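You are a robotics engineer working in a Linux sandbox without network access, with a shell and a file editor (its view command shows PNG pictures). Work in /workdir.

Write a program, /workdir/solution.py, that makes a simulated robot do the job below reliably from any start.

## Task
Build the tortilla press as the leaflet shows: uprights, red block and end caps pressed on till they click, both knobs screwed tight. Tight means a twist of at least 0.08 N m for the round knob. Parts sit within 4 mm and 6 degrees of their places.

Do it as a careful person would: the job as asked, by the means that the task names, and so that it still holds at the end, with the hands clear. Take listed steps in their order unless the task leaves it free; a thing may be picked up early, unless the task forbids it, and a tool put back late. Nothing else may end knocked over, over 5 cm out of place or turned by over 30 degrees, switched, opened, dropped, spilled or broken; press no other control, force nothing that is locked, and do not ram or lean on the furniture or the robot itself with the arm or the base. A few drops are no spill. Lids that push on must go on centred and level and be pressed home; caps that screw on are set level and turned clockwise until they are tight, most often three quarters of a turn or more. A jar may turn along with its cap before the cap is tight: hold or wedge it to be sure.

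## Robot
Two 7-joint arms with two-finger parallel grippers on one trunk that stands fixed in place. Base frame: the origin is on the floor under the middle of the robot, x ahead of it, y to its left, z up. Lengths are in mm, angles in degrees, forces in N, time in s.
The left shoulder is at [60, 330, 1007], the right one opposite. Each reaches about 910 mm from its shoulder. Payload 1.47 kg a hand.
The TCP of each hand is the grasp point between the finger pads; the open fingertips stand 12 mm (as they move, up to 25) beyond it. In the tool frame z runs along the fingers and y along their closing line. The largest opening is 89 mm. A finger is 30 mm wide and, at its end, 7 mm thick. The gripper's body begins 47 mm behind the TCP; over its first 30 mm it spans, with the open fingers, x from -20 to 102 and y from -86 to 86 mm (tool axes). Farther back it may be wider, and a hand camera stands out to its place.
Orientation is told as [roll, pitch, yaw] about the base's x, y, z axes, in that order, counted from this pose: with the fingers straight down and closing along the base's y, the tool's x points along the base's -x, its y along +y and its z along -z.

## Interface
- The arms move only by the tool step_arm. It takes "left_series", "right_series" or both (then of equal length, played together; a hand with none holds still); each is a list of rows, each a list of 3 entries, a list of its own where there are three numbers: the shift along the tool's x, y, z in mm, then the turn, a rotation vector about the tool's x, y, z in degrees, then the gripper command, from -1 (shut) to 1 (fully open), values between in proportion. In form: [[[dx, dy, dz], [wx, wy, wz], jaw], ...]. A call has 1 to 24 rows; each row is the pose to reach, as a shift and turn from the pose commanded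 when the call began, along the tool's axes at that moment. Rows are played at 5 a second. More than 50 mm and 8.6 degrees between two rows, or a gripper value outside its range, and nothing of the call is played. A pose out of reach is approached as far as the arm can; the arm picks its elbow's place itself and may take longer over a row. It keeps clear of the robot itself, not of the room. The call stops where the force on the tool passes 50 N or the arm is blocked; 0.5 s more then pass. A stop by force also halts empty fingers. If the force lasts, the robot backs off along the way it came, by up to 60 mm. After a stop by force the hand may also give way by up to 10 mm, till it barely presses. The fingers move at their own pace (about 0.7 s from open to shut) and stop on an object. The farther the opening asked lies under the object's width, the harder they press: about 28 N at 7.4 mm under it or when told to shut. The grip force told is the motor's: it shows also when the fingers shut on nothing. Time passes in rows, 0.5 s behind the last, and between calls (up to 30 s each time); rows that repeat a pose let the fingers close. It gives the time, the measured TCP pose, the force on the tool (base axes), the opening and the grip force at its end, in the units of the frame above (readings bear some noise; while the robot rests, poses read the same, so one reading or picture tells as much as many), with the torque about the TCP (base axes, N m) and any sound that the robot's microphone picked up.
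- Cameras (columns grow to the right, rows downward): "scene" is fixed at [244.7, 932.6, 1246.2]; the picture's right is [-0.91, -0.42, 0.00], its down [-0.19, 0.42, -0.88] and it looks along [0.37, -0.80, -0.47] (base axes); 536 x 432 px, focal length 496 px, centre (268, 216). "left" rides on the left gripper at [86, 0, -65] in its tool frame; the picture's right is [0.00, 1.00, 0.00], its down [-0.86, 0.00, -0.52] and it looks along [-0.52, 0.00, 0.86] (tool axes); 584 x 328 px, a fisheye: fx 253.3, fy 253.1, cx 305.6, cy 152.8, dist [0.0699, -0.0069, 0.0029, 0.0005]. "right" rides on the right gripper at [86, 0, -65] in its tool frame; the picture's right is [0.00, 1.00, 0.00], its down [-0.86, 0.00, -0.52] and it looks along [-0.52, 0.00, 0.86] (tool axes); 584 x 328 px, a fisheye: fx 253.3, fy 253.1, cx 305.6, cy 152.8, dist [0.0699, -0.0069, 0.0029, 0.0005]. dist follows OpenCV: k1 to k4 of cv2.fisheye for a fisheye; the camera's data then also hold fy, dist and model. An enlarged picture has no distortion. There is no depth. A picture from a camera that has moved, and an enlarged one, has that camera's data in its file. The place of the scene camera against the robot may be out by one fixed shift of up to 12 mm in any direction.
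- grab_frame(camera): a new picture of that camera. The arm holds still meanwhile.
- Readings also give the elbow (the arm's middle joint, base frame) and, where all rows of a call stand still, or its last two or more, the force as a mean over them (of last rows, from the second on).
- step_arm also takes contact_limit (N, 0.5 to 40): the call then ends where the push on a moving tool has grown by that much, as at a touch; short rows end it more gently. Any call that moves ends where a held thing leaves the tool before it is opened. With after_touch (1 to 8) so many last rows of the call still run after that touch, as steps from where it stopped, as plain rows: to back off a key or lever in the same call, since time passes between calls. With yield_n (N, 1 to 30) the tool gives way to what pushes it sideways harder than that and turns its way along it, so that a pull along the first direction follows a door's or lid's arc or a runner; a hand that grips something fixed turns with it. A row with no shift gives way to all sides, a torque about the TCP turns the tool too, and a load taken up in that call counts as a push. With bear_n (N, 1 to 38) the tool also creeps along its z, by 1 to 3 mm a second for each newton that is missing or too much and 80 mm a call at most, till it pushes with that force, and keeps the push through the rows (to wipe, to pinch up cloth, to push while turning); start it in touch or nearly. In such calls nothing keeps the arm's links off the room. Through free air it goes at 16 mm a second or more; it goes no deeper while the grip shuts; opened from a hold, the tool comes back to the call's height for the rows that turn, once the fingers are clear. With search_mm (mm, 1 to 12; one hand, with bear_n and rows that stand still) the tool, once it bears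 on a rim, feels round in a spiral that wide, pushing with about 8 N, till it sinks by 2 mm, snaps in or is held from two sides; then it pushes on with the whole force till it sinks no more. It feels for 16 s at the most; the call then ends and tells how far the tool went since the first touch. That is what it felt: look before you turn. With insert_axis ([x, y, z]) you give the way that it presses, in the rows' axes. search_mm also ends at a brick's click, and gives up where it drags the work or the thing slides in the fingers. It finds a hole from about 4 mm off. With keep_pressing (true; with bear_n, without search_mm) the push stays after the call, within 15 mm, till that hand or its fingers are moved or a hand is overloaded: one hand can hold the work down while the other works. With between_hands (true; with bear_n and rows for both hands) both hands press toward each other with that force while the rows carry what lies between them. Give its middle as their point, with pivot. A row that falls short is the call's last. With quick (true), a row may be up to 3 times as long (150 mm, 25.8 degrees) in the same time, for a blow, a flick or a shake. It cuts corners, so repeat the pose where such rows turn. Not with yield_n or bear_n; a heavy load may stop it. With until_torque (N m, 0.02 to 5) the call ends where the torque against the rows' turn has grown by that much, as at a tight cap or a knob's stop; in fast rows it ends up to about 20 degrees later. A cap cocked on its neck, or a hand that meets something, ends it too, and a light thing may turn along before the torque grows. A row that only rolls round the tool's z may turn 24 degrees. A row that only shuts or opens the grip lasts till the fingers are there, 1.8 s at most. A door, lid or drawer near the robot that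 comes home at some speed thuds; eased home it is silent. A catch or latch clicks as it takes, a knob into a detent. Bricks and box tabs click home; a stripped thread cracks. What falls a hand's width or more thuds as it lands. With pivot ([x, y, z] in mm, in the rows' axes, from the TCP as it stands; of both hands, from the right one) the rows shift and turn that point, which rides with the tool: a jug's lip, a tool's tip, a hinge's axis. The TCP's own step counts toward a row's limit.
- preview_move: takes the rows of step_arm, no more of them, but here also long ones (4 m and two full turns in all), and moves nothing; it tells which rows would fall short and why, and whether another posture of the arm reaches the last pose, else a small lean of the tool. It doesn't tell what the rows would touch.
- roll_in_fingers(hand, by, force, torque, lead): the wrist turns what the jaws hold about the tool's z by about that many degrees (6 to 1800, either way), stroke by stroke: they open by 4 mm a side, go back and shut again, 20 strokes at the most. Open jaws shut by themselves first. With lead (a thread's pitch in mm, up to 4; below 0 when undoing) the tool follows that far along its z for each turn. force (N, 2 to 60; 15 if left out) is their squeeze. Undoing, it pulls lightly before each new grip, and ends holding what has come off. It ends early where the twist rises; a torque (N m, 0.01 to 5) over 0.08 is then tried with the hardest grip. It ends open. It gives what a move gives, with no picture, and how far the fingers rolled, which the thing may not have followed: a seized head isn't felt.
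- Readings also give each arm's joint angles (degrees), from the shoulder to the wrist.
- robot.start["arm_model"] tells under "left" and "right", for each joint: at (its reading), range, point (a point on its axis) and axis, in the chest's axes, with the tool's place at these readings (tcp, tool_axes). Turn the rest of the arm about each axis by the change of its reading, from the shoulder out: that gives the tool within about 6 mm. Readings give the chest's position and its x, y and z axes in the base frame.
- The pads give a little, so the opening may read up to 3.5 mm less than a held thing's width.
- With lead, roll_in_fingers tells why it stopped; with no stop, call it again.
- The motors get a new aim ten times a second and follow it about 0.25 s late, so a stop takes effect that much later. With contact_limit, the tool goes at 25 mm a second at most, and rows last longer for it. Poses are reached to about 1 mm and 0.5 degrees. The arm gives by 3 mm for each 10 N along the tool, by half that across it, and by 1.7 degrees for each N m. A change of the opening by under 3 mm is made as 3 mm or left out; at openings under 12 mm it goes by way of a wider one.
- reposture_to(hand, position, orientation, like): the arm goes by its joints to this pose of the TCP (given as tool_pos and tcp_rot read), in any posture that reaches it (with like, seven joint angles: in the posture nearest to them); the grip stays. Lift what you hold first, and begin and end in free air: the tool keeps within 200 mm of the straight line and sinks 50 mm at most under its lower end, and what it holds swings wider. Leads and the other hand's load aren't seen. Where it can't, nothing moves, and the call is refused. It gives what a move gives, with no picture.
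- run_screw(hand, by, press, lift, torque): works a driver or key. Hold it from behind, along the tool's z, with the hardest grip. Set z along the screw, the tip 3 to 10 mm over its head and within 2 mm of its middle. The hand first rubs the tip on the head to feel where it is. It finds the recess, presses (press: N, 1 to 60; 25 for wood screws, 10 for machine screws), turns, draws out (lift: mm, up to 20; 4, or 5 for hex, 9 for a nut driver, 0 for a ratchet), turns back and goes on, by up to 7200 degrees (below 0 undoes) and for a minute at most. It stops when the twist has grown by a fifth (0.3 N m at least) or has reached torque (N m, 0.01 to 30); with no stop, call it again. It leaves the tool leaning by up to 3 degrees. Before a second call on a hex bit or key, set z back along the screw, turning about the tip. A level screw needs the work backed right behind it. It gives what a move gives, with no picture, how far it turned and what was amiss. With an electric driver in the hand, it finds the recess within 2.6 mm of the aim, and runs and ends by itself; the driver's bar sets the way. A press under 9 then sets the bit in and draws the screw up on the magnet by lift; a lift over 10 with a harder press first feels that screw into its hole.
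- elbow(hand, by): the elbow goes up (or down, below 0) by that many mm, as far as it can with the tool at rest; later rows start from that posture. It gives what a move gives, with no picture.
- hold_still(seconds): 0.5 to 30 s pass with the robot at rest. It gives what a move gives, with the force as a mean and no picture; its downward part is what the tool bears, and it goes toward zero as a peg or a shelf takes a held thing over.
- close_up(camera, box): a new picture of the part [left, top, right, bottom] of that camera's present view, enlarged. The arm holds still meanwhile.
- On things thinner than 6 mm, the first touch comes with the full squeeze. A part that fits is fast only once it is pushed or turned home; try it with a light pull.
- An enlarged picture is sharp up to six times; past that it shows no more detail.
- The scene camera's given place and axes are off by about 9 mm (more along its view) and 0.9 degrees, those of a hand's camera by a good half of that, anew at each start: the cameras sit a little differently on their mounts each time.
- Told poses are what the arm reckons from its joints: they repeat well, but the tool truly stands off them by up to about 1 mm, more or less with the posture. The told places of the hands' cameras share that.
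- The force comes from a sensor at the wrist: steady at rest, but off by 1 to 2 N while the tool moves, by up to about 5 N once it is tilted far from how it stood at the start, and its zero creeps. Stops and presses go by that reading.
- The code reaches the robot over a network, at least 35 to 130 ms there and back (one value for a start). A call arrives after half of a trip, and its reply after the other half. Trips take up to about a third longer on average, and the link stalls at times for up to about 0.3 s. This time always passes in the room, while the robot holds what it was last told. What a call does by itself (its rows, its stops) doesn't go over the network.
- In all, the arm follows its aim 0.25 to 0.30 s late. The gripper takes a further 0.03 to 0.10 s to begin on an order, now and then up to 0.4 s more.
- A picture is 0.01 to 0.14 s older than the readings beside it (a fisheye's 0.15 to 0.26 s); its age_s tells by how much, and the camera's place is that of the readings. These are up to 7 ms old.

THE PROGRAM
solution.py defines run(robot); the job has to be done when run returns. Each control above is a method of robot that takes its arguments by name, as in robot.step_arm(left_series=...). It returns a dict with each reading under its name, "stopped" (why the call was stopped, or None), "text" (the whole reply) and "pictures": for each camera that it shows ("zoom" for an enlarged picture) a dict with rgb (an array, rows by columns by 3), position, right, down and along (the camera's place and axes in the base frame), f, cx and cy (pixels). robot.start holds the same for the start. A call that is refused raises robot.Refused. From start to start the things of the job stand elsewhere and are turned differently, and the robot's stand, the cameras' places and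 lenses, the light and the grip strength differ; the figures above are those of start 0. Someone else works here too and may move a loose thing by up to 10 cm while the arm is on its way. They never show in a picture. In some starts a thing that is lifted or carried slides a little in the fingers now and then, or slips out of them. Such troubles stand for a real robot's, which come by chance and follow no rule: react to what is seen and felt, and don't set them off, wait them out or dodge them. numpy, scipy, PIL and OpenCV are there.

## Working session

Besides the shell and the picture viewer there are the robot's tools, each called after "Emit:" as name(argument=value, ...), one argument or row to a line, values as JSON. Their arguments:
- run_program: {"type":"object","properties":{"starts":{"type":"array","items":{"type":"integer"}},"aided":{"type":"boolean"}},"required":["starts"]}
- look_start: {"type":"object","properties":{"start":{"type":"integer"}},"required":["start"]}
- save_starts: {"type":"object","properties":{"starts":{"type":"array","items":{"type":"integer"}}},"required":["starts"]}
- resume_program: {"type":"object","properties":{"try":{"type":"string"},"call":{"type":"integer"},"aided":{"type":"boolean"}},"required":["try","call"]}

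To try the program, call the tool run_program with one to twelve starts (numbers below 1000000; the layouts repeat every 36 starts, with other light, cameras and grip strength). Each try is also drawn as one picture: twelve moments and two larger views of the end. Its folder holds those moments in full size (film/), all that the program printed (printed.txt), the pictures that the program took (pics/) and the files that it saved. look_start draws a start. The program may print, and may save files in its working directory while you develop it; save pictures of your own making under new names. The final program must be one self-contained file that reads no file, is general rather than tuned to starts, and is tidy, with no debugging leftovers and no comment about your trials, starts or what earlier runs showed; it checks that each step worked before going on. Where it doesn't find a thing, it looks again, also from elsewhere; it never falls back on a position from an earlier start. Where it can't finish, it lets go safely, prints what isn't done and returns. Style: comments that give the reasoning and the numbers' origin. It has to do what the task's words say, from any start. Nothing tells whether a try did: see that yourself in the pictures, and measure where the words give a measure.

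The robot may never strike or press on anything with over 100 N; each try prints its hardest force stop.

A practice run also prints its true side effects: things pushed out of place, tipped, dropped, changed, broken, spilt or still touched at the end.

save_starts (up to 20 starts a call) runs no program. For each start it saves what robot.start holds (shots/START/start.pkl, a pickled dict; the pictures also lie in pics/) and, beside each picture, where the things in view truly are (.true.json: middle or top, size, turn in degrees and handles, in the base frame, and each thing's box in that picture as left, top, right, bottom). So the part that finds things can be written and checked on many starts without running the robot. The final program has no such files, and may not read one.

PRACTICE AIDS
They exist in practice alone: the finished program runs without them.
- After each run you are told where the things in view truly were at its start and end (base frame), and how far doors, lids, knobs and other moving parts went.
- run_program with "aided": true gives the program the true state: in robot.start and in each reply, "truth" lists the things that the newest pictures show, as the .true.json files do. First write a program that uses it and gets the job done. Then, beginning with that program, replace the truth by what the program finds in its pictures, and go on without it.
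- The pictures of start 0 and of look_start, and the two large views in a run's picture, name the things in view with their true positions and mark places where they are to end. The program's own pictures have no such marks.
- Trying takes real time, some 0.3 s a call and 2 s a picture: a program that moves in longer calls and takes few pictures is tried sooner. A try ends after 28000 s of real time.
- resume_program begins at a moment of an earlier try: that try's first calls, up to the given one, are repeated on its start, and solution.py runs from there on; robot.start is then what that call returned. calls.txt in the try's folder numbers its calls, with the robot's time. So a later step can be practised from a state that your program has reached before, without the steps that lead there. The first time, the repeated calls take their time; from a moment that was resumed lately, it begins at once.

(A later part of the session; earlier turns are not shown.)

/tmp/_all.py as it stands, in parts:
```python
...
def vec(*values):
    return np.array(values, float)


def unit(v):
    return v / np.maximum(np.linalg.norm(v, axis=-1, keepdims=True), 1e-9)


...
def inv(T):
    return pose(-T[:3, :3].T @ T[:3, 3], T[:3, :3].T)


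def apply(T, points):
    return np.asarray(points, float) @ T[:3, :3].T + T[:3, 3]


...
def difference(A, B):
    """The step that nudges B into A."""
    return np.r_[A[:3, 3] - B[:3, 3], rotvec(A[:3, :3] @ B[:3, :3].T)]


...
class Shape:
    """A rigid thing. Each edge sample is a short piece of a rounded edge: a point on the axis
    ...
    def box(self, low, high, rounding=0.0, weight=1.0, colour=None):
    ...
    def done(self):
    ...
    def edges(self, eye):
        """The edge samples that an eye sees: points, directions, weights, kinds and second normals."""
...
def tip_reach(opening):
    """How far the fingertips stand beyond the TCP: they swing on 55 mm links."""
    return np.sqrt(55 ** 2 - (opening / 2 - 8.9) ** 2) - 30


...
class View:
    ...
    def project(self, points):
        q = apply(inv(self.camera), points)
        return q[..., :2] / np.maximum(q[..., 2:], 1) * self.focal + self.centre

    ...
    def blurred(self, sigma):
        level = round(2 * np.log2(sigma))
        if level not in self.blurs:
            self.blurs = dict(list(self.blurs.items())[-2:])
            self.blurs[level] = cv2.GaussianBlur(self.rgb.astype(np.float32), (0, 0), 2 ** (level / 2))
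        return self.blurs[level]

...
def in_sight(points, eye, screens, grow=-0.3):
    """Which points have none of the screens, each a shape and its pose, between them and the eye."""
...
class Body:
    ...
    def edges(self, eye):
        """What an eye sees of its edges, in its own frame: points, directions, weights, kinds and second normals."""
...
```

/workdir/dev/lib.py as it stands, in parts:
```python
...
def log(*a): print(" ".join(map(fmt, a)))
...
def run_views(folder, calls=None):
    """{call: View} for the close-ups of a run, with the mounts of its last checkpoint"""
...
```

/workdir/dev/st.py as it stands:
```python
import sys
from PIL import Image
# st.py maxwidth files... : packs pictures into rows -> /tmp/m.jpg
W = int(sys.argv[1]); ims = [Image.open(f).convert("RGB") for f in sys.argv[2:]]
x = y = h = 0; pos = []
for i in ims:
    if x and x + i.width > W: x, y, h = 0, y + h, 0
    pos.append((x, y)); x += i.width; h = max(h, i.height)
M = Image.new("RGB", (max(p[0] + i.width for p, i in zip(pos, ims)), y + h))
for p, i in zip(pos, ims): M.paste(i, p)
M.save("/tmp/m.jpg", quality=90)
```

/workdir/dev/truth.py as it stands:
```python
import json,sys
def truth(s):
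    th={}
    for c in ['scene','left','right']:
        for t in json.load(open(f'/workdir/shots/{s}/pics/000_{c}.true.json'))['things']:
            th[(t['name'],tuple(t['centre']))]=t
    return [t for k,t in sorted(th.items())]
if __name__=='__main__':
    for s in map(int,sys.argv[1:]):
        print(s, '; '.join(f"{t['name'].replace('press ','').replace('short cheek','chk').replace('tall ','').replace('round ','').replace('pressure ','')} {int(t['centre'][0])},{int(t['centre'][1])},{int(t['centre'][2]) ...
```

```bash
cd /workdir && grep -A45 "taken plate" runs/026_start6/log.txt | cut -c1-190; python3 dev/st.py 1760 $(ls runs/026_start6/ov*compare_plate* | tail -1) $(ls runs/026_start6/ov*measure* | tail -1)  $(ls runs/026_start3/ov*compare_plate* | tail -2)
```

```text
== checkpoint 423 taken plate t = 647.80
unwind left [30.1 40.9 -32.3 85.9 23.7 60 172.3] True
  watch 0.71 [416.7 -138.6 936][-180 30 -135] [1.2 0.3 0.5 0.2 0.5 0.3]
  slid 0.51 0.66 [0 3.8 -5.7 -0.1 -0.9 -1.9]
  compare [-4.6 0.6 6.7 0.5 -0.8 0.4] 0.53 host [-0.9 1.9 -0.6 -0.1 0.1 0.2] 0.58 cam [0.8 -0.5 -1 -0.1 0.1 -0.2]
  slid 0.74 0.74 [-1 1.5 -4.7 -0.3 -0.7 -1.3]
  compare [0.8 0.6 6.5 -0.2 -1.2 -0.2] 0.69 host [-1.1 -0.6 0.1 0.1 -0.1 -0.2] 0.85 cam [-0.2 -0.8 -0.4 -0.1 0 0.1]
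  slid 0.72 0.72 [-0.7 1.6 -4.7 -0.3 -0.8 -1.4]
  compare [1 0.3 6.5 -0.1 -1.1 -0.2] 0.70 host [-0.3 0.2 -0.7 0.2 -0.1 -0.2] 0.83 cam [-0.2 -0.8 -0.3 -0.1 0 0.2]
   advance 36 [0.7 -0.6 36.1] [-0.1 0.1 0] [0.2 0.2 0] False
   advance 33 [0 -0.1 33.7] [-0.1 0.1 0] [0.2 -0.1 -0.2] False
   advance 30 [0.2 -0.3 29.5] [-0.1 0.1 0] [-0.2 -0.1 0] False
   advance 27 [0 -0.4 26.9] [-0.1 0.1 0] [0.3 0.2 0.3] False
   advance 16 [0 -0.4 16] [-0.3 -0.3 0] [-0.1 0.1 0] False
   advance 6 [-0.4 -0.5 5.9] [-0.2 -0.1 -0.2] [-1.2 0.6 -0.4] False
   advance 2.50 [0.3 -0.2 3.8] [-0.2 -0.1 0] [-0.9 0 1.7] False
   advance -3 [0.1 -0.1 2.7] [-0.3 0.1 0] [0.2 0.1 1.9] True
  press [-1 0 -0.4 0 0.2 0] 0.75 1
  measure plate 0.74 [-2.1 0.5 1.1][0 -0.3 -0.3] 0.76
  errors [-2.3 1 0.5 -2.3 0.1 1.4]
TROUBLE the plate the plate does not lie straight
  press [0.7 0.2 0.2 0 0 0] 0.78 1
search plate ((0.76 0.77))
inspect plate 2 0.77 [533.9 -121 775.7][0.4 -0.2 -92.3] (0.65 0.47)
  press [-0.1 0 0.2 0.1 0 -0.1] 0.78 1
  measure plate 0.74 [-2.2 0.4 1.1][0 -0.4 -0.3] 0.77
  errors [-2.3 0.9 0.4 -2.4 0.1 1.5]
TROUBLE the plate the plate does not lie straight
  press [0.4 0.5 0.1 -0.1 0 0] 0.78 1
  press [-0.5 -0.2 0.1 0.1 0 0] 0.80 1
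  measure plate 0.75 [-2.2 0.5 1][0 -0.3 -0.3] 0.77
  errors [-2.3 1 0.4 -2.3 0.1 1.4]
TROUBLE the plate the plate does not lie straight
  press [0.6 0.4 0.4 0 -0.1 -0.1] 0.78 1
  press [-0.6 0.1 0.3 0.1 0 0] 0.79 1
  measure plate 0.74 [-2.2 0.4 1.1][0 -0.3 -0.3] 0.77
  errors [-2.3 1 0.4 -2.3 0.1 1.4]
TROUBLE the plate the plate does not lie straight
  press [0.6 0.3 -0.1 0 -0.1 0] 0.78 1
  press [-0.6 -0.1 0.3 0 -0.1 -0.1] 0.80 1
  measure plate 0.74 [-2.2 0.4 1.1][0 -0.4 -0.3] 0.77
  errors [-2.3 1 0.4 -2.3 0.1 1.5]
TROUBLE the plate the plate does not lie straight
enough troubles
```

View /tmp/m.jpg

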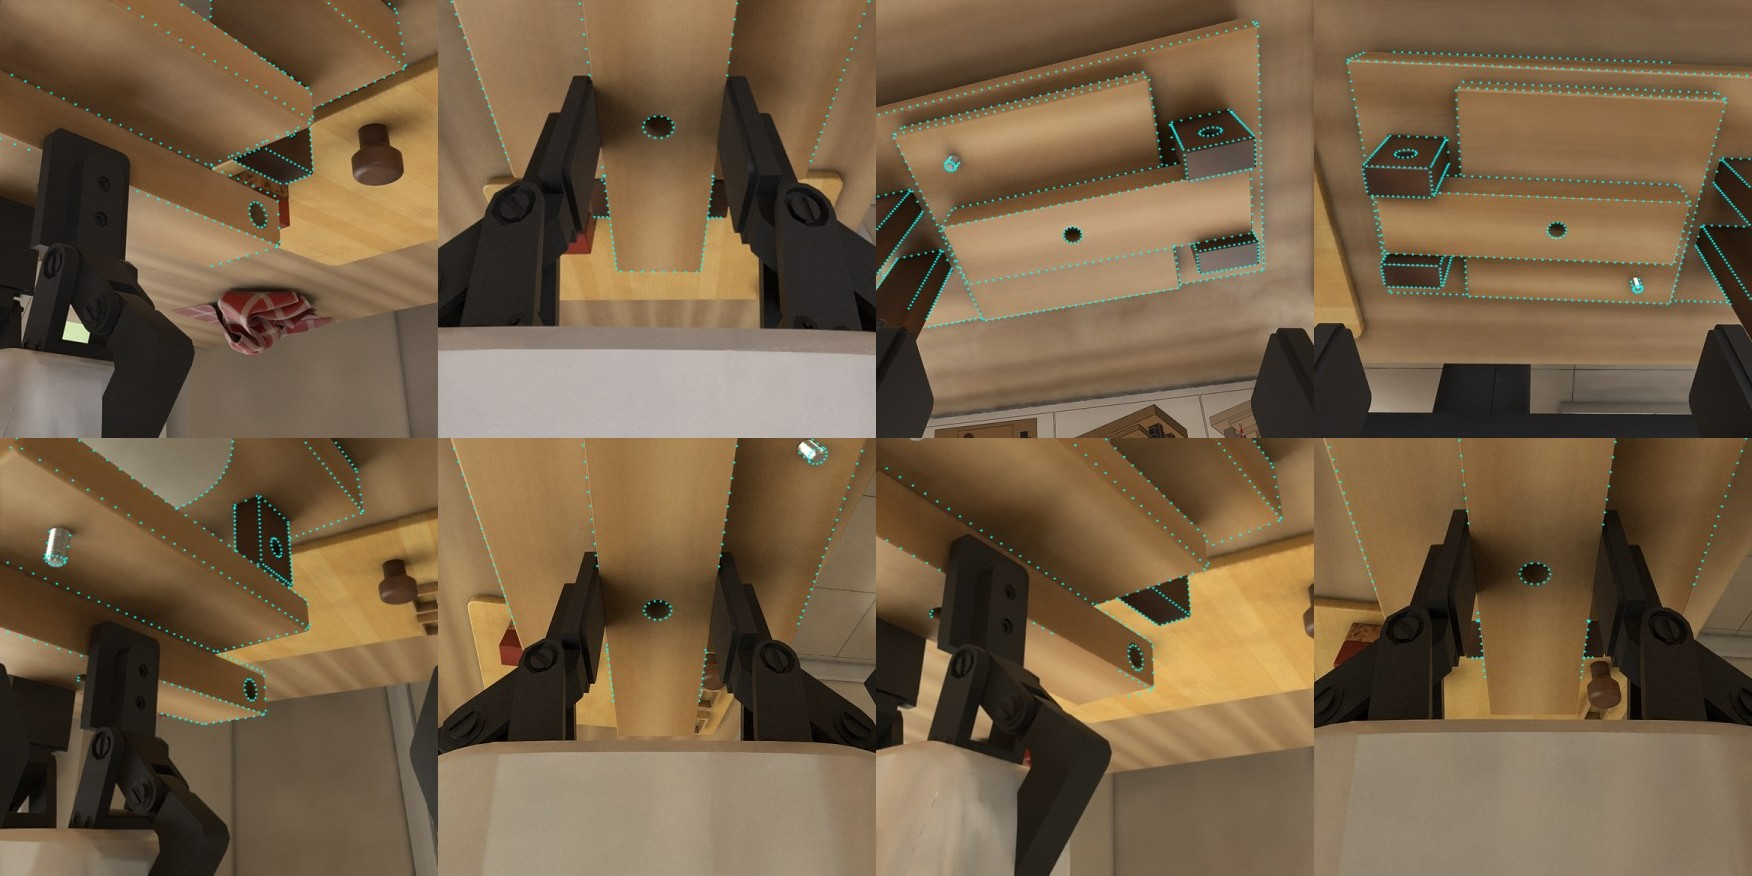

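```bash
cd /workdir && for s in 10 2 3 11; do echo "--- $s"; grep -B4 -A200 -m1 "taken plate" runs/026_start$s/log.txt | grep -v "advance 3[036] .*False\|advance 27.*False\|^  press\|search\|slid\|inspect" | cut -c1-150 | head -$((s==3?44:24)); done
```

```text
--- 10
plan plate left 2.20 [613 363.2 795.9][-180 -0.2 0.9] 60.00 True
  flat 0.84 0.86 [0.1 -0.1 -0.3 -0.2 0.5 0]
  pick fit 0.84 [-0.2 -1.2 -0.3 -0.1 0.3 0.1]
  grip 44.10 44 [-0.3 0.3 -0.5 0.1 0.3 0.3]
== checkpoint 471 taken plate t = 781.00
  watch 0.59 [473.8 -33.5 933.8][-180 30 -120] [1.1 0.3 0.5 0.2 0.5 0.3]
  compare [1.8 0.9 0.8 -0.3 0.4 -0.1] 0.72 host [-0.7 0.2 -1.3 -0.1 0.1 -0.1] 0.75 cam [0.5 -1.7 -0.9 0.1 0.1 0]
  compare [2.6 0.8 -0.1 0 0.3 -0.1] 0.68 host [-0.3 1.2 -0.5 -0.1 -0.2 -0.2] 0.80 cam [0 -1.1 -1.9 0.1 0.2 0.1]
   advance 16 [0 -0.2 16.4] [0.1 -0.2 0.1] [-0.6 0.7 -0.3] False
   advance 6 [0.1 -0.3 5.5] [0.1 -0.2 0] [-0.4 0.6 0.1] False
   advance 2.50 [-0.1 -0.1 3.5] [0.1 -0.1 0.2] [-2.2 0.5 0.9] False
   advance -3 [-0.3 0.5 1.5] [-0.1 0.2 0.2] [-0.7 0 0.8] True
unwind left [5 19.4 32.1 97.2 -11.1 66.5 -125.1] False
  measure plate 0.73 [-3.1 1.1 1][-0.1 -0.3 0.1] 0.73
  errors [-3.2 0.9 0.4 -3.2 1.4 1.3]
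TROUBLE the plate the plate does not lie straight
unwind left [-25.2 45.6 80.6 94.2 -45.6 80.6 -103.7] False
  measure plate 0.73 [-3 1.1 0.9][-0.2 -0.3 0.1] 0.73
  errors [-3.2 0.9 0.3 -3.2 1.3 1.3]
TROUBLE the plate the plate does not lie straight
unwind left [26.7 29.4 0.3 79.1 -0.1 71.6 41.9] False
unwind left [29.2 16.8 3.8 97.7 -1 65.5 -131.9] False
  measure plate 0.72 [-3 1.1 0.9][-0.1 -0.3 0.2] 0.73
  errors [-3.2 0.9 0.3 -3.2 1.3 1.3]
--- 2
plan plate left 2.27 [555.8 382.6 793.5][-179.4 -15 -39.9] 60.00 True
  flat 0.86 0.87 [0 0.1 0.2 0.3 0.3 0]
  pick fit 0.86 [-0.1 -0.2 0.5 -0.4 0.4 -0.1]
  grip 44.00 44 [0.1 0.2 -0.2 -0.1 -0.2 0.1]
== checkpoint 405 taken plate t = 619.80
TROUBLE the plate the right camera cannot get a view
== checkpoint 415 taken plate t = 641.70
TROUBLE the plate the right camera cannot get a view
  put down [0.2 -0.1 6.2 -0.3 0 0] [0.1 0.5 -3.6]
unwind left [28.9 19.3 -22 117.4 -10.3 47.5 105.1] False
unwind left [1.2 -2.8 7.3 131 -16.8 44 -115.2] False
plan plate left 2.20 [561.7 318.1 797.4][-179.7 -0.2 -89.9] 60.00 True
unwind left [-3 -2.7 -5.5 130.8 17.1 44.3 115] False
  flat 0.83 0.83 [0 0 0 0.1 0.2 0]
  pick fit 0.83 [-0.5 0.3 -0.2 0.2 0.3 0.1]
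  grip 44.00 44 [0.2 0.1 -0.3 0 0 0]
== checkpoint 464 taken plate t = 712.60
TROUBLE the plate the plate slipped out of the fingers
plan plate left 2.20 [561.3 318.4 797.6][-179.7 -0.2 -90.7] 60.00 True
  flat 0.83 0.84 [0 -0.1 -0.1 -0.1 -0.2 -0.1]
  pick fit 0.83 [0.2 -0.1 -0.1 0.2 0.2 0.1]
  grip 44.00 44 [-0.2 0.5 0.2 -0.2 0.5 -0.1]
== checkpoint 494 taken plate t = 747.70
  watch 0.66 [433 -36.6 936.3][-180 30 -135] [1.1 0.3 0.5 0.2 0.5 0.3]
--- 3
unwind left [-142 -32.1 112.3 103.2 36.3 70.5 -6.2] False
  flat 0.60 0.83 [0.2 -2.7 0.5 -4.8 0.2 0.3]
  pick fit 0.83 [0.1 -0.2 0.2 0.2 0.2 0]
  grip 43.90 44 [-1 -0.6 -0.2 0 0 -0.2]
== checkpoint 441 taken plate t = 684.20
  watch 0.60 [465.8 25.5 936.3][-180 30 -120] [1.1 0.3 0.5 0.2 0.5 0.3]
  compare [1.3 0.5 -0.4 -0.5 0.6 -0.2] 0.67 host [0 0.2 -1.1 -0.1 0.1 -0.1] 0.71 cam [-0.5 -0.8 -0.8 0.1 0.1 -0.2]
  compare [0 0.8 0.3 -0.6 -0.8 0.1] 0.73 host [0 1.8 -0.7 -0.1 -0.2 -0.4] 0.77 cam [0.1 -0.2 -1.4 0.1 0.1 0.1]
TROUBLE the plate the plate does not go between the uprights
unwind right [2.4 -31.8 -21.7 133 -11.4 77.1 126.2] False
== checkpoint 471 taken plate t = 724.70
  watch 0.93 [466.6 25.8 936.9][-180 30 -120] [1.1 0.3 0.5 0.2 0.5 0.3]
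  compare [0.5 -0.1 -0.5 0 0.7 -0.2] 0.72 host [-1.1 0.5 -1.1 -0.1 0 0] 0.69 cam [0.3 -0.6 -0.6 0 0.1 0]
  compare [-0.2 0.1 -0.2 0.1 -0.4 0] 0.73 host [-0.6 1.5 -1.2 -0.1 -0.2 -0.2] 0.77 cam [0.1 0.1 -1.4 0.1 0.1 0]
   advance 30 [0.6 0 31.5] [0.5 0 -0.2] [0.7 -0.1 1.6] True
TROUBLE the plate the plate does not go between the uprights
unwind right [-38 -29.3 10.3 133.2 5.4 75.9 109.7] False
  put down [0.8 1 26.5 0 -0.3 0.4] [1.7 0.2 -1.8]
unwind left [-17.9 -4.2 15 133.2 -13.7 40.3 -128.3] False
plan plate left 2.26 [555.9 401 812.6][-165.8 -0.9 -89.8] 60.00 True
unwind left [-24.4 1.1 5.1 125.9 18.6 47.9 103.7] False
  pick fit 0.86 [-1.8 1.6 1.5 0.7 0.8 0.7]
  grip 43.90 44 [-0.7 -0.4 -0.2 0 0 0]
== checkpoint 537 taken plate t = 813.20
  watch 1.22 [466.7 25.9 936.8][-180 30 -120] [1.2 0.3 0.5 0.2 0.5 0.3]
  compare [0.2 0.4 -0.2 0 0.2 0.1] 0.72 host [-1 0.7 -1.2 -0.1 0 0] 0.71 cam [0.2 -0.4 -0.4 0.1 0.1 -0.1]
  compare [-0.3 0.6 -0.2 0.1 -0.8 0.4] 0.74 host [-0.8 1.2 -0.7 0 -0.1 -0.1] 0.79 cam [0 -0.3 -0.8 0 0.1 0]
unwind right [132.7 -41.2 -89.6 128.5 -57.7 33.2 -162.4] False
TROUBLE the plate the plate does not go between the uprights
travel: short (72.99 9.71) [-95.1 -73.5 66.1 73.2 79.2 116.8 175.8]
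unwind right [-95.1 -73.5 66.1 73.2 79.2 116.8 175.8] False
== checkpoint 570 taken plate t = 860.30
  watch 1.52 [466.6 25.7 936.8][-180 30 -120] [1.1 0.3 0.5 0.2 0.5 0.3]
  compare [1 -0.2 -0.5 0 0.7 -0.3] 0.69 host [-0.8 0.6 -1.1 -0.1 0.1 0] 0.72 cam [0 -0.5 -1.1 0 0.1 -0.1]
  compare [0 0.1 0.7 -0.1 -0.3 -0.1] 0.72 host [-0.7 1.8 -1.3 -0.1 -0.2 -0.2] 0.78 cam [-0.2 -0.4 -1.2 0.1 0.2 0.1]
unwind right [132.6 -41.6 -89.5 128.5 -58 33.2 -162.5] False
   advance 30 [0 0.2 31.7] [0.2 0.3 0] [0 -0.4 1.8] True
TROUBLE the plate the plate does not go between the uprights
travel: short (72.47 9.72) [-95.9 -75.1 64.2 73.2 81.2 118.3 175.4]
unwind right [-95.9 -75.1 64.2 73.2 81.2 118.3 175.4] False
  put down [-0.5 0.4 19 -0.1 -0.2 0.2] [1.6 0.5 -3.8]
unwind left [-3.1 -3.8 0.3 132.6 -14.9 41.1 -127.3] False
unwind left [-18.8 1.1 -0.7 125.9 18.9 48 103.5] False
unwind left [11.6 6.3 -15.8 105 1.9 69 160.1] False
--- 11
unwind left [-63.1 99 115.5 113.1 -89.7 102.4 -175.2] False
  flat 0.76 0.76 [0.1 0 0.1 0 -0.2 0]
  pick fit 0.76 [-0.3 0.4 -0.2 0.2 0.2 0.1]
  grip 43.90 44 [-0.5 0.1 -0.5 0 -0.1 0.2]
== checkpoint 486 taken plate t = 815.50
  watch 0.52 [593.6 -181 935.9][180 30 -75] [0.3 0.3 0.4 0.4 0.3 0.2]
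  compare [-0.2 0.3 -0.8 0.1 -0.8 -0.3] 0.64 host [0.3 1.9 0.1 -0.1 0.1 0] 0.87 cam [-0.7 2 0.6 -0.1 0.1 0.1]
  compare [-1.1 0.6 0.3 -0.4 -0.5 0.1] 0.71 host [0.4 1.8 -0.7 0 0 0] 0.89 cam [0.8 1.3 1.6 -0.1 -0.2 -0.2]
   advance 16 [0 -0.2 15.6] [0 0.4 0] [0 0.2 0.1] False
   advance 6 [0.2 0.4 6.5] [-0.2 0 0] [-0.2 0.1 0.1] False
   advance 2.50 [-0.3 -0.5 2.5] [-0.2 0 0] [-0.2 0.1 0.1] False
   advance -3 [0.3 0 1.5] [-0.2 -0.2 0] [0.2 -0.1 1.1] True
unwind left [30.9 35.2 8.4 90.5 9.7 46.6 120.8] False
  measure plate 0.76 [-0.1 0 1.2][0 -0.3 0] 0.76
  errors [-0.3 -0.1 0.6 -0.3 0 1.5]
== checkpoint 526 the plate t = 875.30
plan long pin right 6.17 [491.3 -397.8 782.9][-178 -0.7 -179.8] 36.00 True
  flat 0.59 0.60 [-0.3 0.3 1.2 2.3 0.5 -0.2]
  pick fit 0.59 [-0.8 -2.3 0 2.1 -0.7 1]
  grip 20.20 20 [-0.1 0.3 -0.3 0 -0.1 0.2]
== checkpoint 563 taken long pin t = 934.60
  watch 1.00 [535.3 97.4 940.3][180 15 75] [1.5 0.2 0.8 2.2 0.9 0.5]
  compare [2.2 -0.8 1.7 0.1 1.4 1] 0.68 host [1.7 2 2 0 0.1 0.1] 0.74 cam [0.7 -0.3 -2.4 0 0 -0.2]
  compare [-2.7 -0.3 1.1 0 0.6 0.4] 0.66 host [3.1 -0.9 1.7 -0.2 -0.1 0.4] 0.69 cam [1.3 0.6 -0.5 -0.1 0.1 0]
```

```bash
cd /workdir && tail -22 runs/026_start11/log.txt | cut -c1-170; python3 dev/st.py 1760 $(ls runs/026_start11/ov*compare_long* | head -4) $(ls runs/026_start11/ov*pick_long* | head -1)
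```

```text
  compare [2.9 -0.8 3.4 0.1 1.3 0.9] 0.62 host [2.3 2.3 2.5 -0.3 0 0.3] 0.72 cam [0.4 -0.3 -0.8 0 0.1 -0.3]
  slid 0.53 0.77 [-0.6 0 -3.3 0 -0.1 0.4]
  compare [-2.8 -1.3 1.3 0.1 0.9 0.4] 0.74 host [2.2 -0.9 2.4 -0.3 -0.1 0.3] 0.71 cam [0.9 1.2 0.4 -0.1 0.1 -0.3]
   advance 98.00 [-0.9 -97.6 0.8] [0 -0.4 0.3] [0.6 0 0.3] False
   advance 95.50 [-0.9 -95.6 0.4] [0.3 0.1 0.3] [0.4 0.2 0.2] False
   advance 90.00 [-1.6 -91.7 -0.2] [0 0.1 -0.1] [-3.2 0.3 0.5] False
   advance 79.00 [-0.5 -80.3 0.1] [0.1 0.1 0.2] [-7.9 0.7 1.2] False
   feel in stopped in row 3 (right hand): it sank and bears again, or is held from two sides; the commanded pose is now the measured one [-67.5 2 0 0.2 2.8 0.1] [0 0.4 -0
   advance 57.00 [-1.8 -67.2 0.3] [0.2 2.7 0.1] [-0.3 0.2 0.2] True
   feel in stopped in row 3 (right hand): it sank and bears again, or is held from two sides; the commanded pose is now the measured one [-59.5 2.2 -0.9 0 3 0.8] [0.5 0.4
   advance 57.00 [-1.9 -59.2 -1.5] [-0.1 1.8 0.5] [-5 0.5 -1.1] False
   advance 46.00 [-1.5 -47.1 0.2] [0.1 0.8 0.4] [-6.5 1.5 0.2] False
TROUBLE the long pin the long pin does not go through
unwind left [-15.2 -29.1 -7.9 132.9 -3.8 76 88.8] False
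  press [6.6 8.9 0.6 -0.1 0 -0.5] 0.37 9
find press 0.72 [23.5 3 0.8 0.2 -0.1 -10.4] (0.72 0.43 0.43 0.43) (0.72 0.22 0.21 0.21 0.27)
  press [0.9 0.4 -0.6 -0.1 0.1 -0.2] 0.80 1
  press [-0.4 -0.1 -0.3 0 -0.1 -0.1] 0.78 1
  measure plate 0.77 [0.9 -1.4 1.2][-0.1 -0.3 -0.3] 0.77
  errors [0.7 -0.7 0.7 0.7 -1.7 1.5]
TROUBLE the long pin the plate does not lie straight
enough troubles
```

View /tmp/m.jpg

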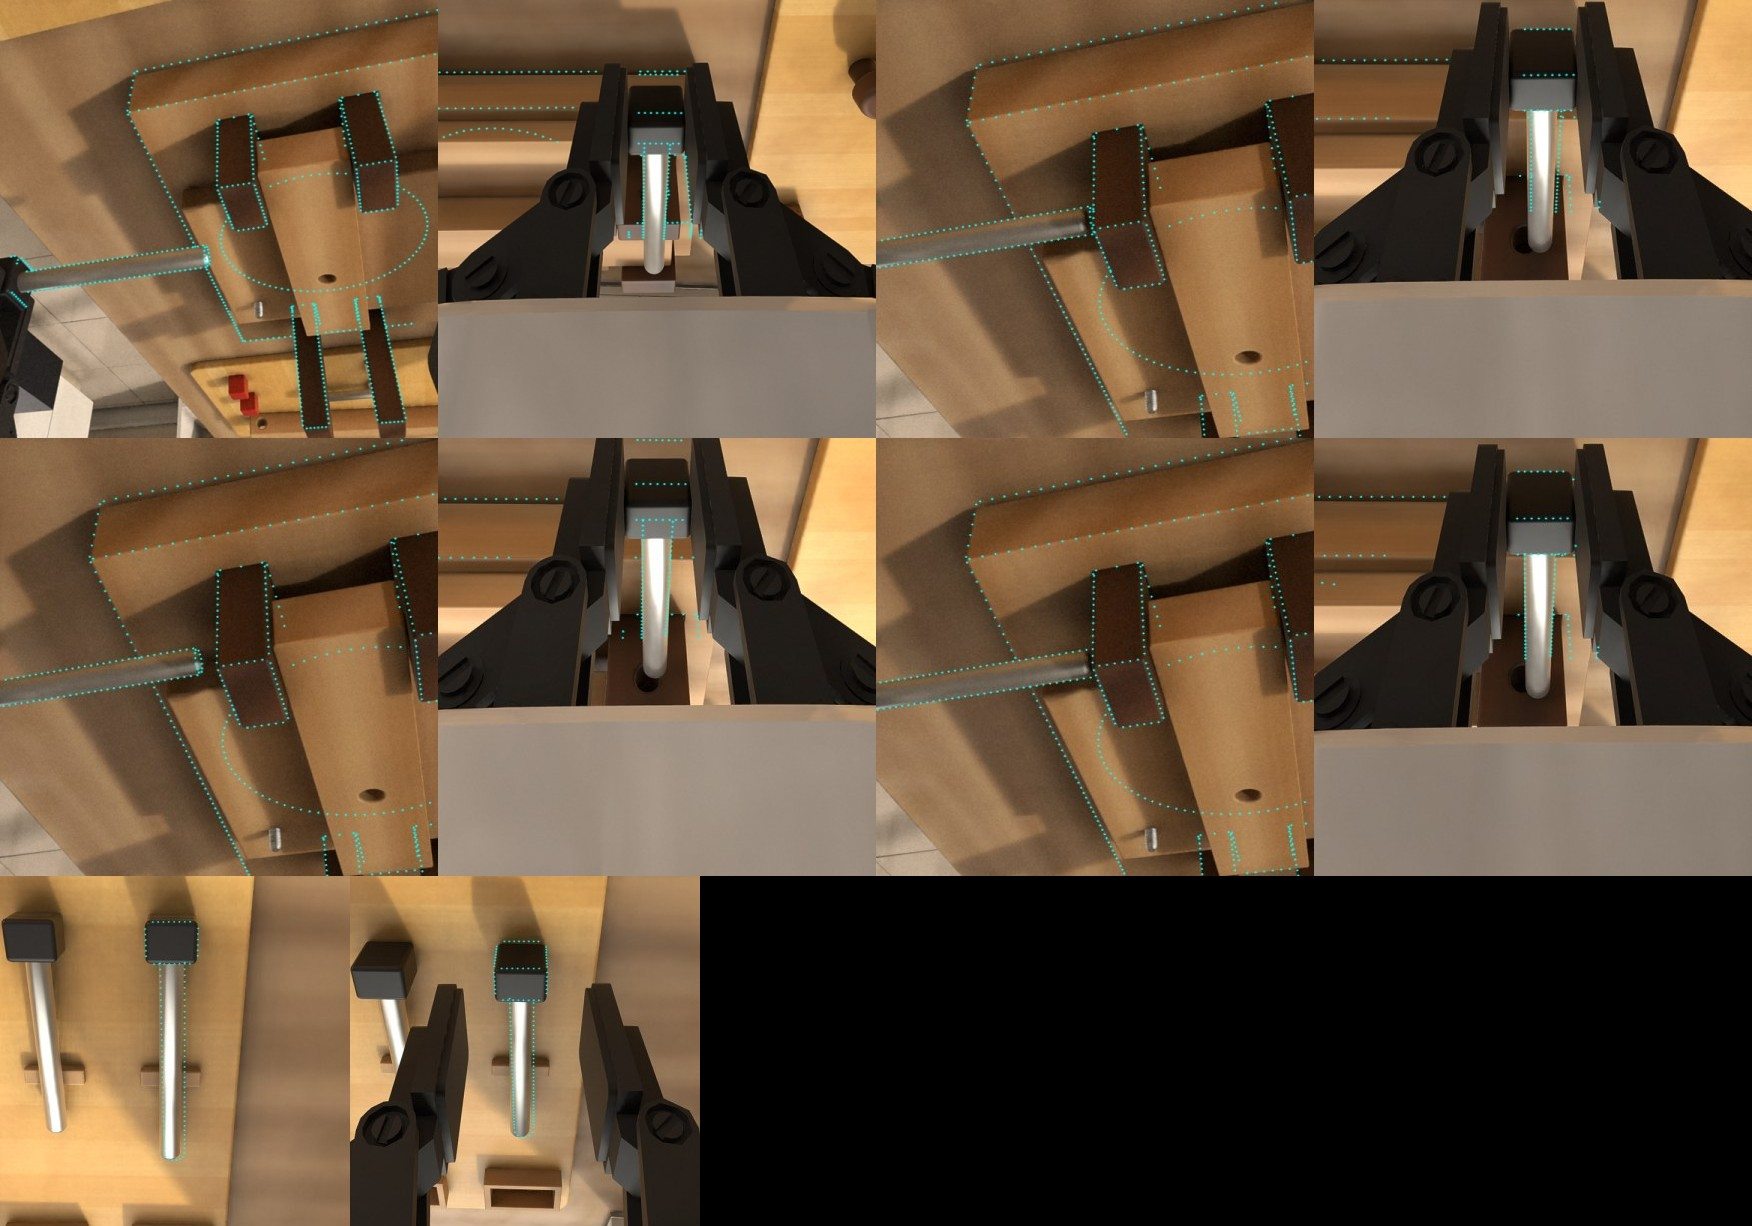

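```bash
cd /workdir && ls runs/026_start11/ov*long* runs/026_start11/cp*; tail -22 runs/026_start11/views.txt | tr '\n' ';'; cat > /tmp/t.py <<'EOF'
exec(open('/workdir/dev/lib.py').read())
f = '/workdir/runs/026_start11'
calls = [int(x.split('ov_')[1].split('_')[0]) for x in sorted(glob.glob(f + '/ov*compare_long*'))]
pk = int(glob.glob(f + '/ov*pick_long*')[0].split('ov_')[1].split('_')[0])
V = run_views(f, [calls[-1], pk])
f2 = '/workdir/runs/026_start6'
c2 = int(sorted(glob.glob(f2 + '/ov*compare_plate*'))[-1].split('ov_')[1].split('_')[0])
V2 = run_views(f2, [c2])
ims = []
for v in list(V.values()) + list(V2.values()):
    im = cv2.convertScaleAbs(v.rgb, alpha=1.6)
    u = np.stack(np.meshgrid(np.arange(584), np.arange(584)), -1).reshape(-1, 2)
    P = apply(v.camera, 250 * unit(np.c_[(u - v.centre) / v.focal, np.ones(len(u))]))
    m = in_sight(P, v.camera[:3, 3], v.hands[:1], 1.5).reshape(584, 584).astype(np.uint8)
    cv2.drawContours(im, cv2.findContours(m, cv2.RETR_LIST, cv2.CHAIN_APPROX_NONE)[0], -1, (0, 255, 0), 1)
    ims.append(im)
    g = v.blurred(1).mean(2)[:, 150:200].mean(1); row = np.argmax(np.diff(g)[300:]) + 300
    ray = inv(v.tool)[:3, :3] @ v.camera[:3, :3] @ vec(0, (row - v.centre[1]) / v.focal, 1); eye = (inv(v.tool) @ v.camera)[:3, 3]
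    log(v.opening, row, eye, [eye + ray * (z - eye[2]) / ray[2] for z in (-47, -50)])
cv2.imwrite('/tmp/m.jpg', np.hstack(ims)[..., ::-1])
EOF
python3 /tmp/t.py
```

```text
runs/026_start11/cp_0076_finding_the_kit.json
runs/026_start11/cp_0126_setting_the_base_straight.json
runs/026_start11/cp_0155_taken_cheek.json
runs/026_start11/cp_0216_the_first_cheek.json
runs/026_start11/cp_0255_taken_cheek.json
runs/026_start11/cp_0286_the_second_cheek.json
runs/026_start11/cp_0328_taken_post.json
runs/026_start11/cp_0359_the_first_post.json
runs/026_start11/cp_0375_taken_post.json
runs/026_start11/cp_0457_the_second_post.json
runs/026_start11/cp_0486_taken_plate.json
runs/026_start11/cp_0526_the_plate.json
runs/026_start11/cp_0563_taken_long_pin.json
runs/026_start11/ov_550_inspect_long_pin.jpg
runs/026_start11/ov_559_pick_long_pin.jpg
runs/026_start11/ov_571_compare_long_pin.jpg
runs/026_start11/ov_576_compare_long_pin.jpg
runs/026_start11/ov_581_compare_long_pin.jpg
runs/026_start11/ov_586_compare_long_pin.jpg
526 right 88.9;531 right 88.9;536 right 88.9;541 right 88.9;546 right 88.9;550 right 88.9;555 right 88.9;559 right 36.0;570 left 88.9;571 right 20.2;575 left 88.9;576 right 20.2;580 left 88.9;581 right 20.2;585 left 88.9;586 right 20.2;608 left 88.9;613 left 88.9;617 left 88.9;622 left 88.9;626 left 88.9;631 left 88.9;36.00 477 [92.7 -4.5 -79] ([37.7 -3.9 -47] [42.8 -3.9 -50])
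20.20 385 [92.7 -4.5 -79] ([16.4 -3.8 -47] [23.6 -3.9 -50])
44.00 338 [83.5 -0.5 -64.8] ([43.7 -0.8 -47] [50.4 -0.7 -50])
```

View /tmp/m.jpg

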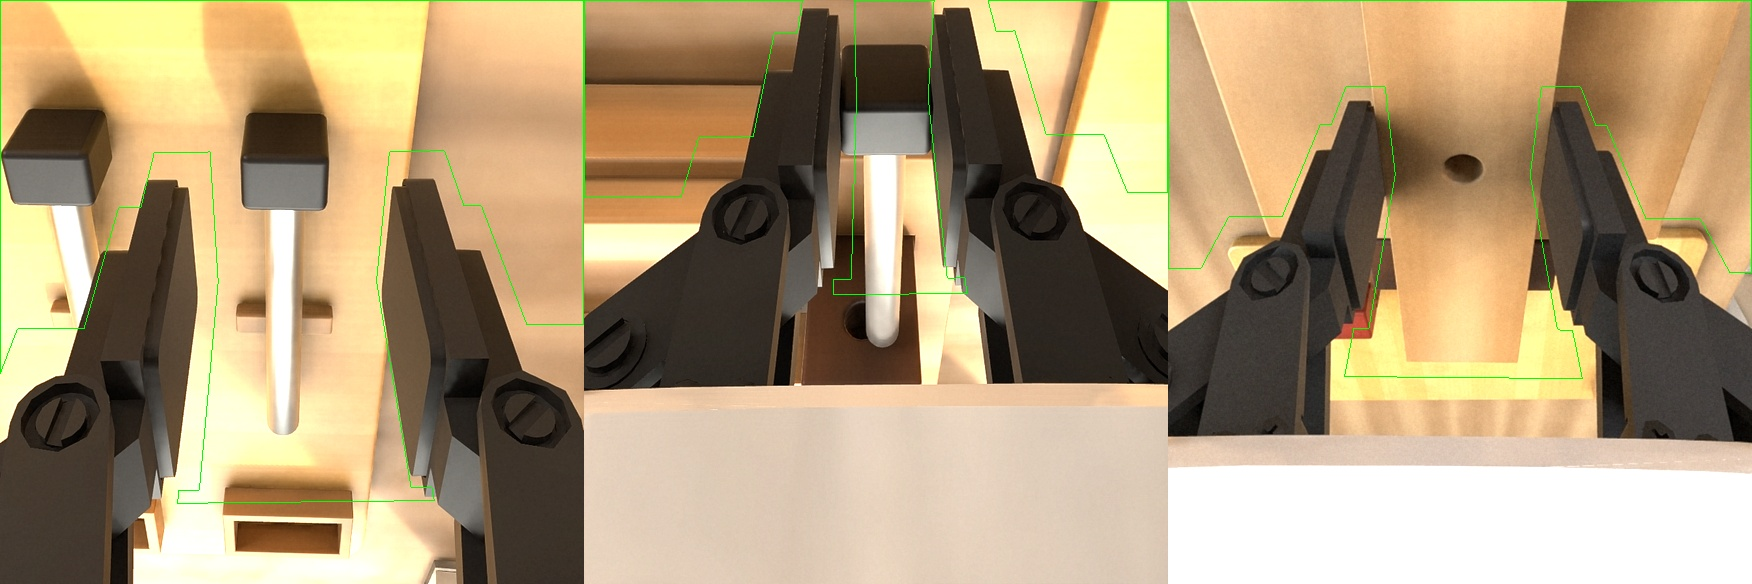

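```bash
cd /workdir && cat > /tmp/t.py <<'EOF'
exec(open('/workdir/dev/lib.py').read())
ims = []
for s in (6, 11):
    f = f'/workdir/runs/026_start{s}'
    calls = [int(l.split()[0]) for l in open(f + '/views.txt')][2:10]
    V = run_views(f, calls)
    for v in (list(V.values())[2], list(V.values())[6]):
        im = cv2.resize(cv2.convertScaleAbs(v.rgb, alpha=2.0), None, fx=3, fy=3, interpolation=cv2.INTER_CUBIC)
        h, t = v.opening / 2, tip_reach(v.opening)
        sh = Shape("f", 2)
        for side in (-1, 1):
            lo, hi = sorted((side * h, side * (h + 7))); sh.box((-15, lo, t - 40), (15, hi, t))
        sh.done()
        P = v.project(apply(v.tool, sh.edges(apply(inv(v.tool), v.camera[:3, 3]))[0]))
        for u in P: cv2.circle(im, (int(u[0] * 3 + 1), int(u[1] * 3 + 1)), 2, (0, 255, 0), -1)
        top = int(P[:, 1].min() * 3) - 40
        im = np.pad(im, ((0, 500), (0, 0), (0, 0)))[top:top + 420]
        ims.append(im); log(v.opening, v.focal, v.centre, difference(v.arm.mount_error, np.eye(4)))
cv2.imwrite('/tmp/m.jpg', np.vstack(ims)[..., ::-1])
EOF
python3 /tmp/t.py
```

```text
88.80 489.40 [292.8 221.2] [-0.5 2.1 1.4 -0.8 -0.5 -0.1]
88.80 494.90 [292.9 344.8] [1.2 -3.1 -0.4 -0.1 -0.2 0]
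88.90 481.10 [291.6 204.1] [1.3 1.6 1.6 -0.1 -0.4 -0.2]
88.90 494.90 [292.9 344.8] [-4.5 1.5 -15.4 0 0.7 0.2]
```

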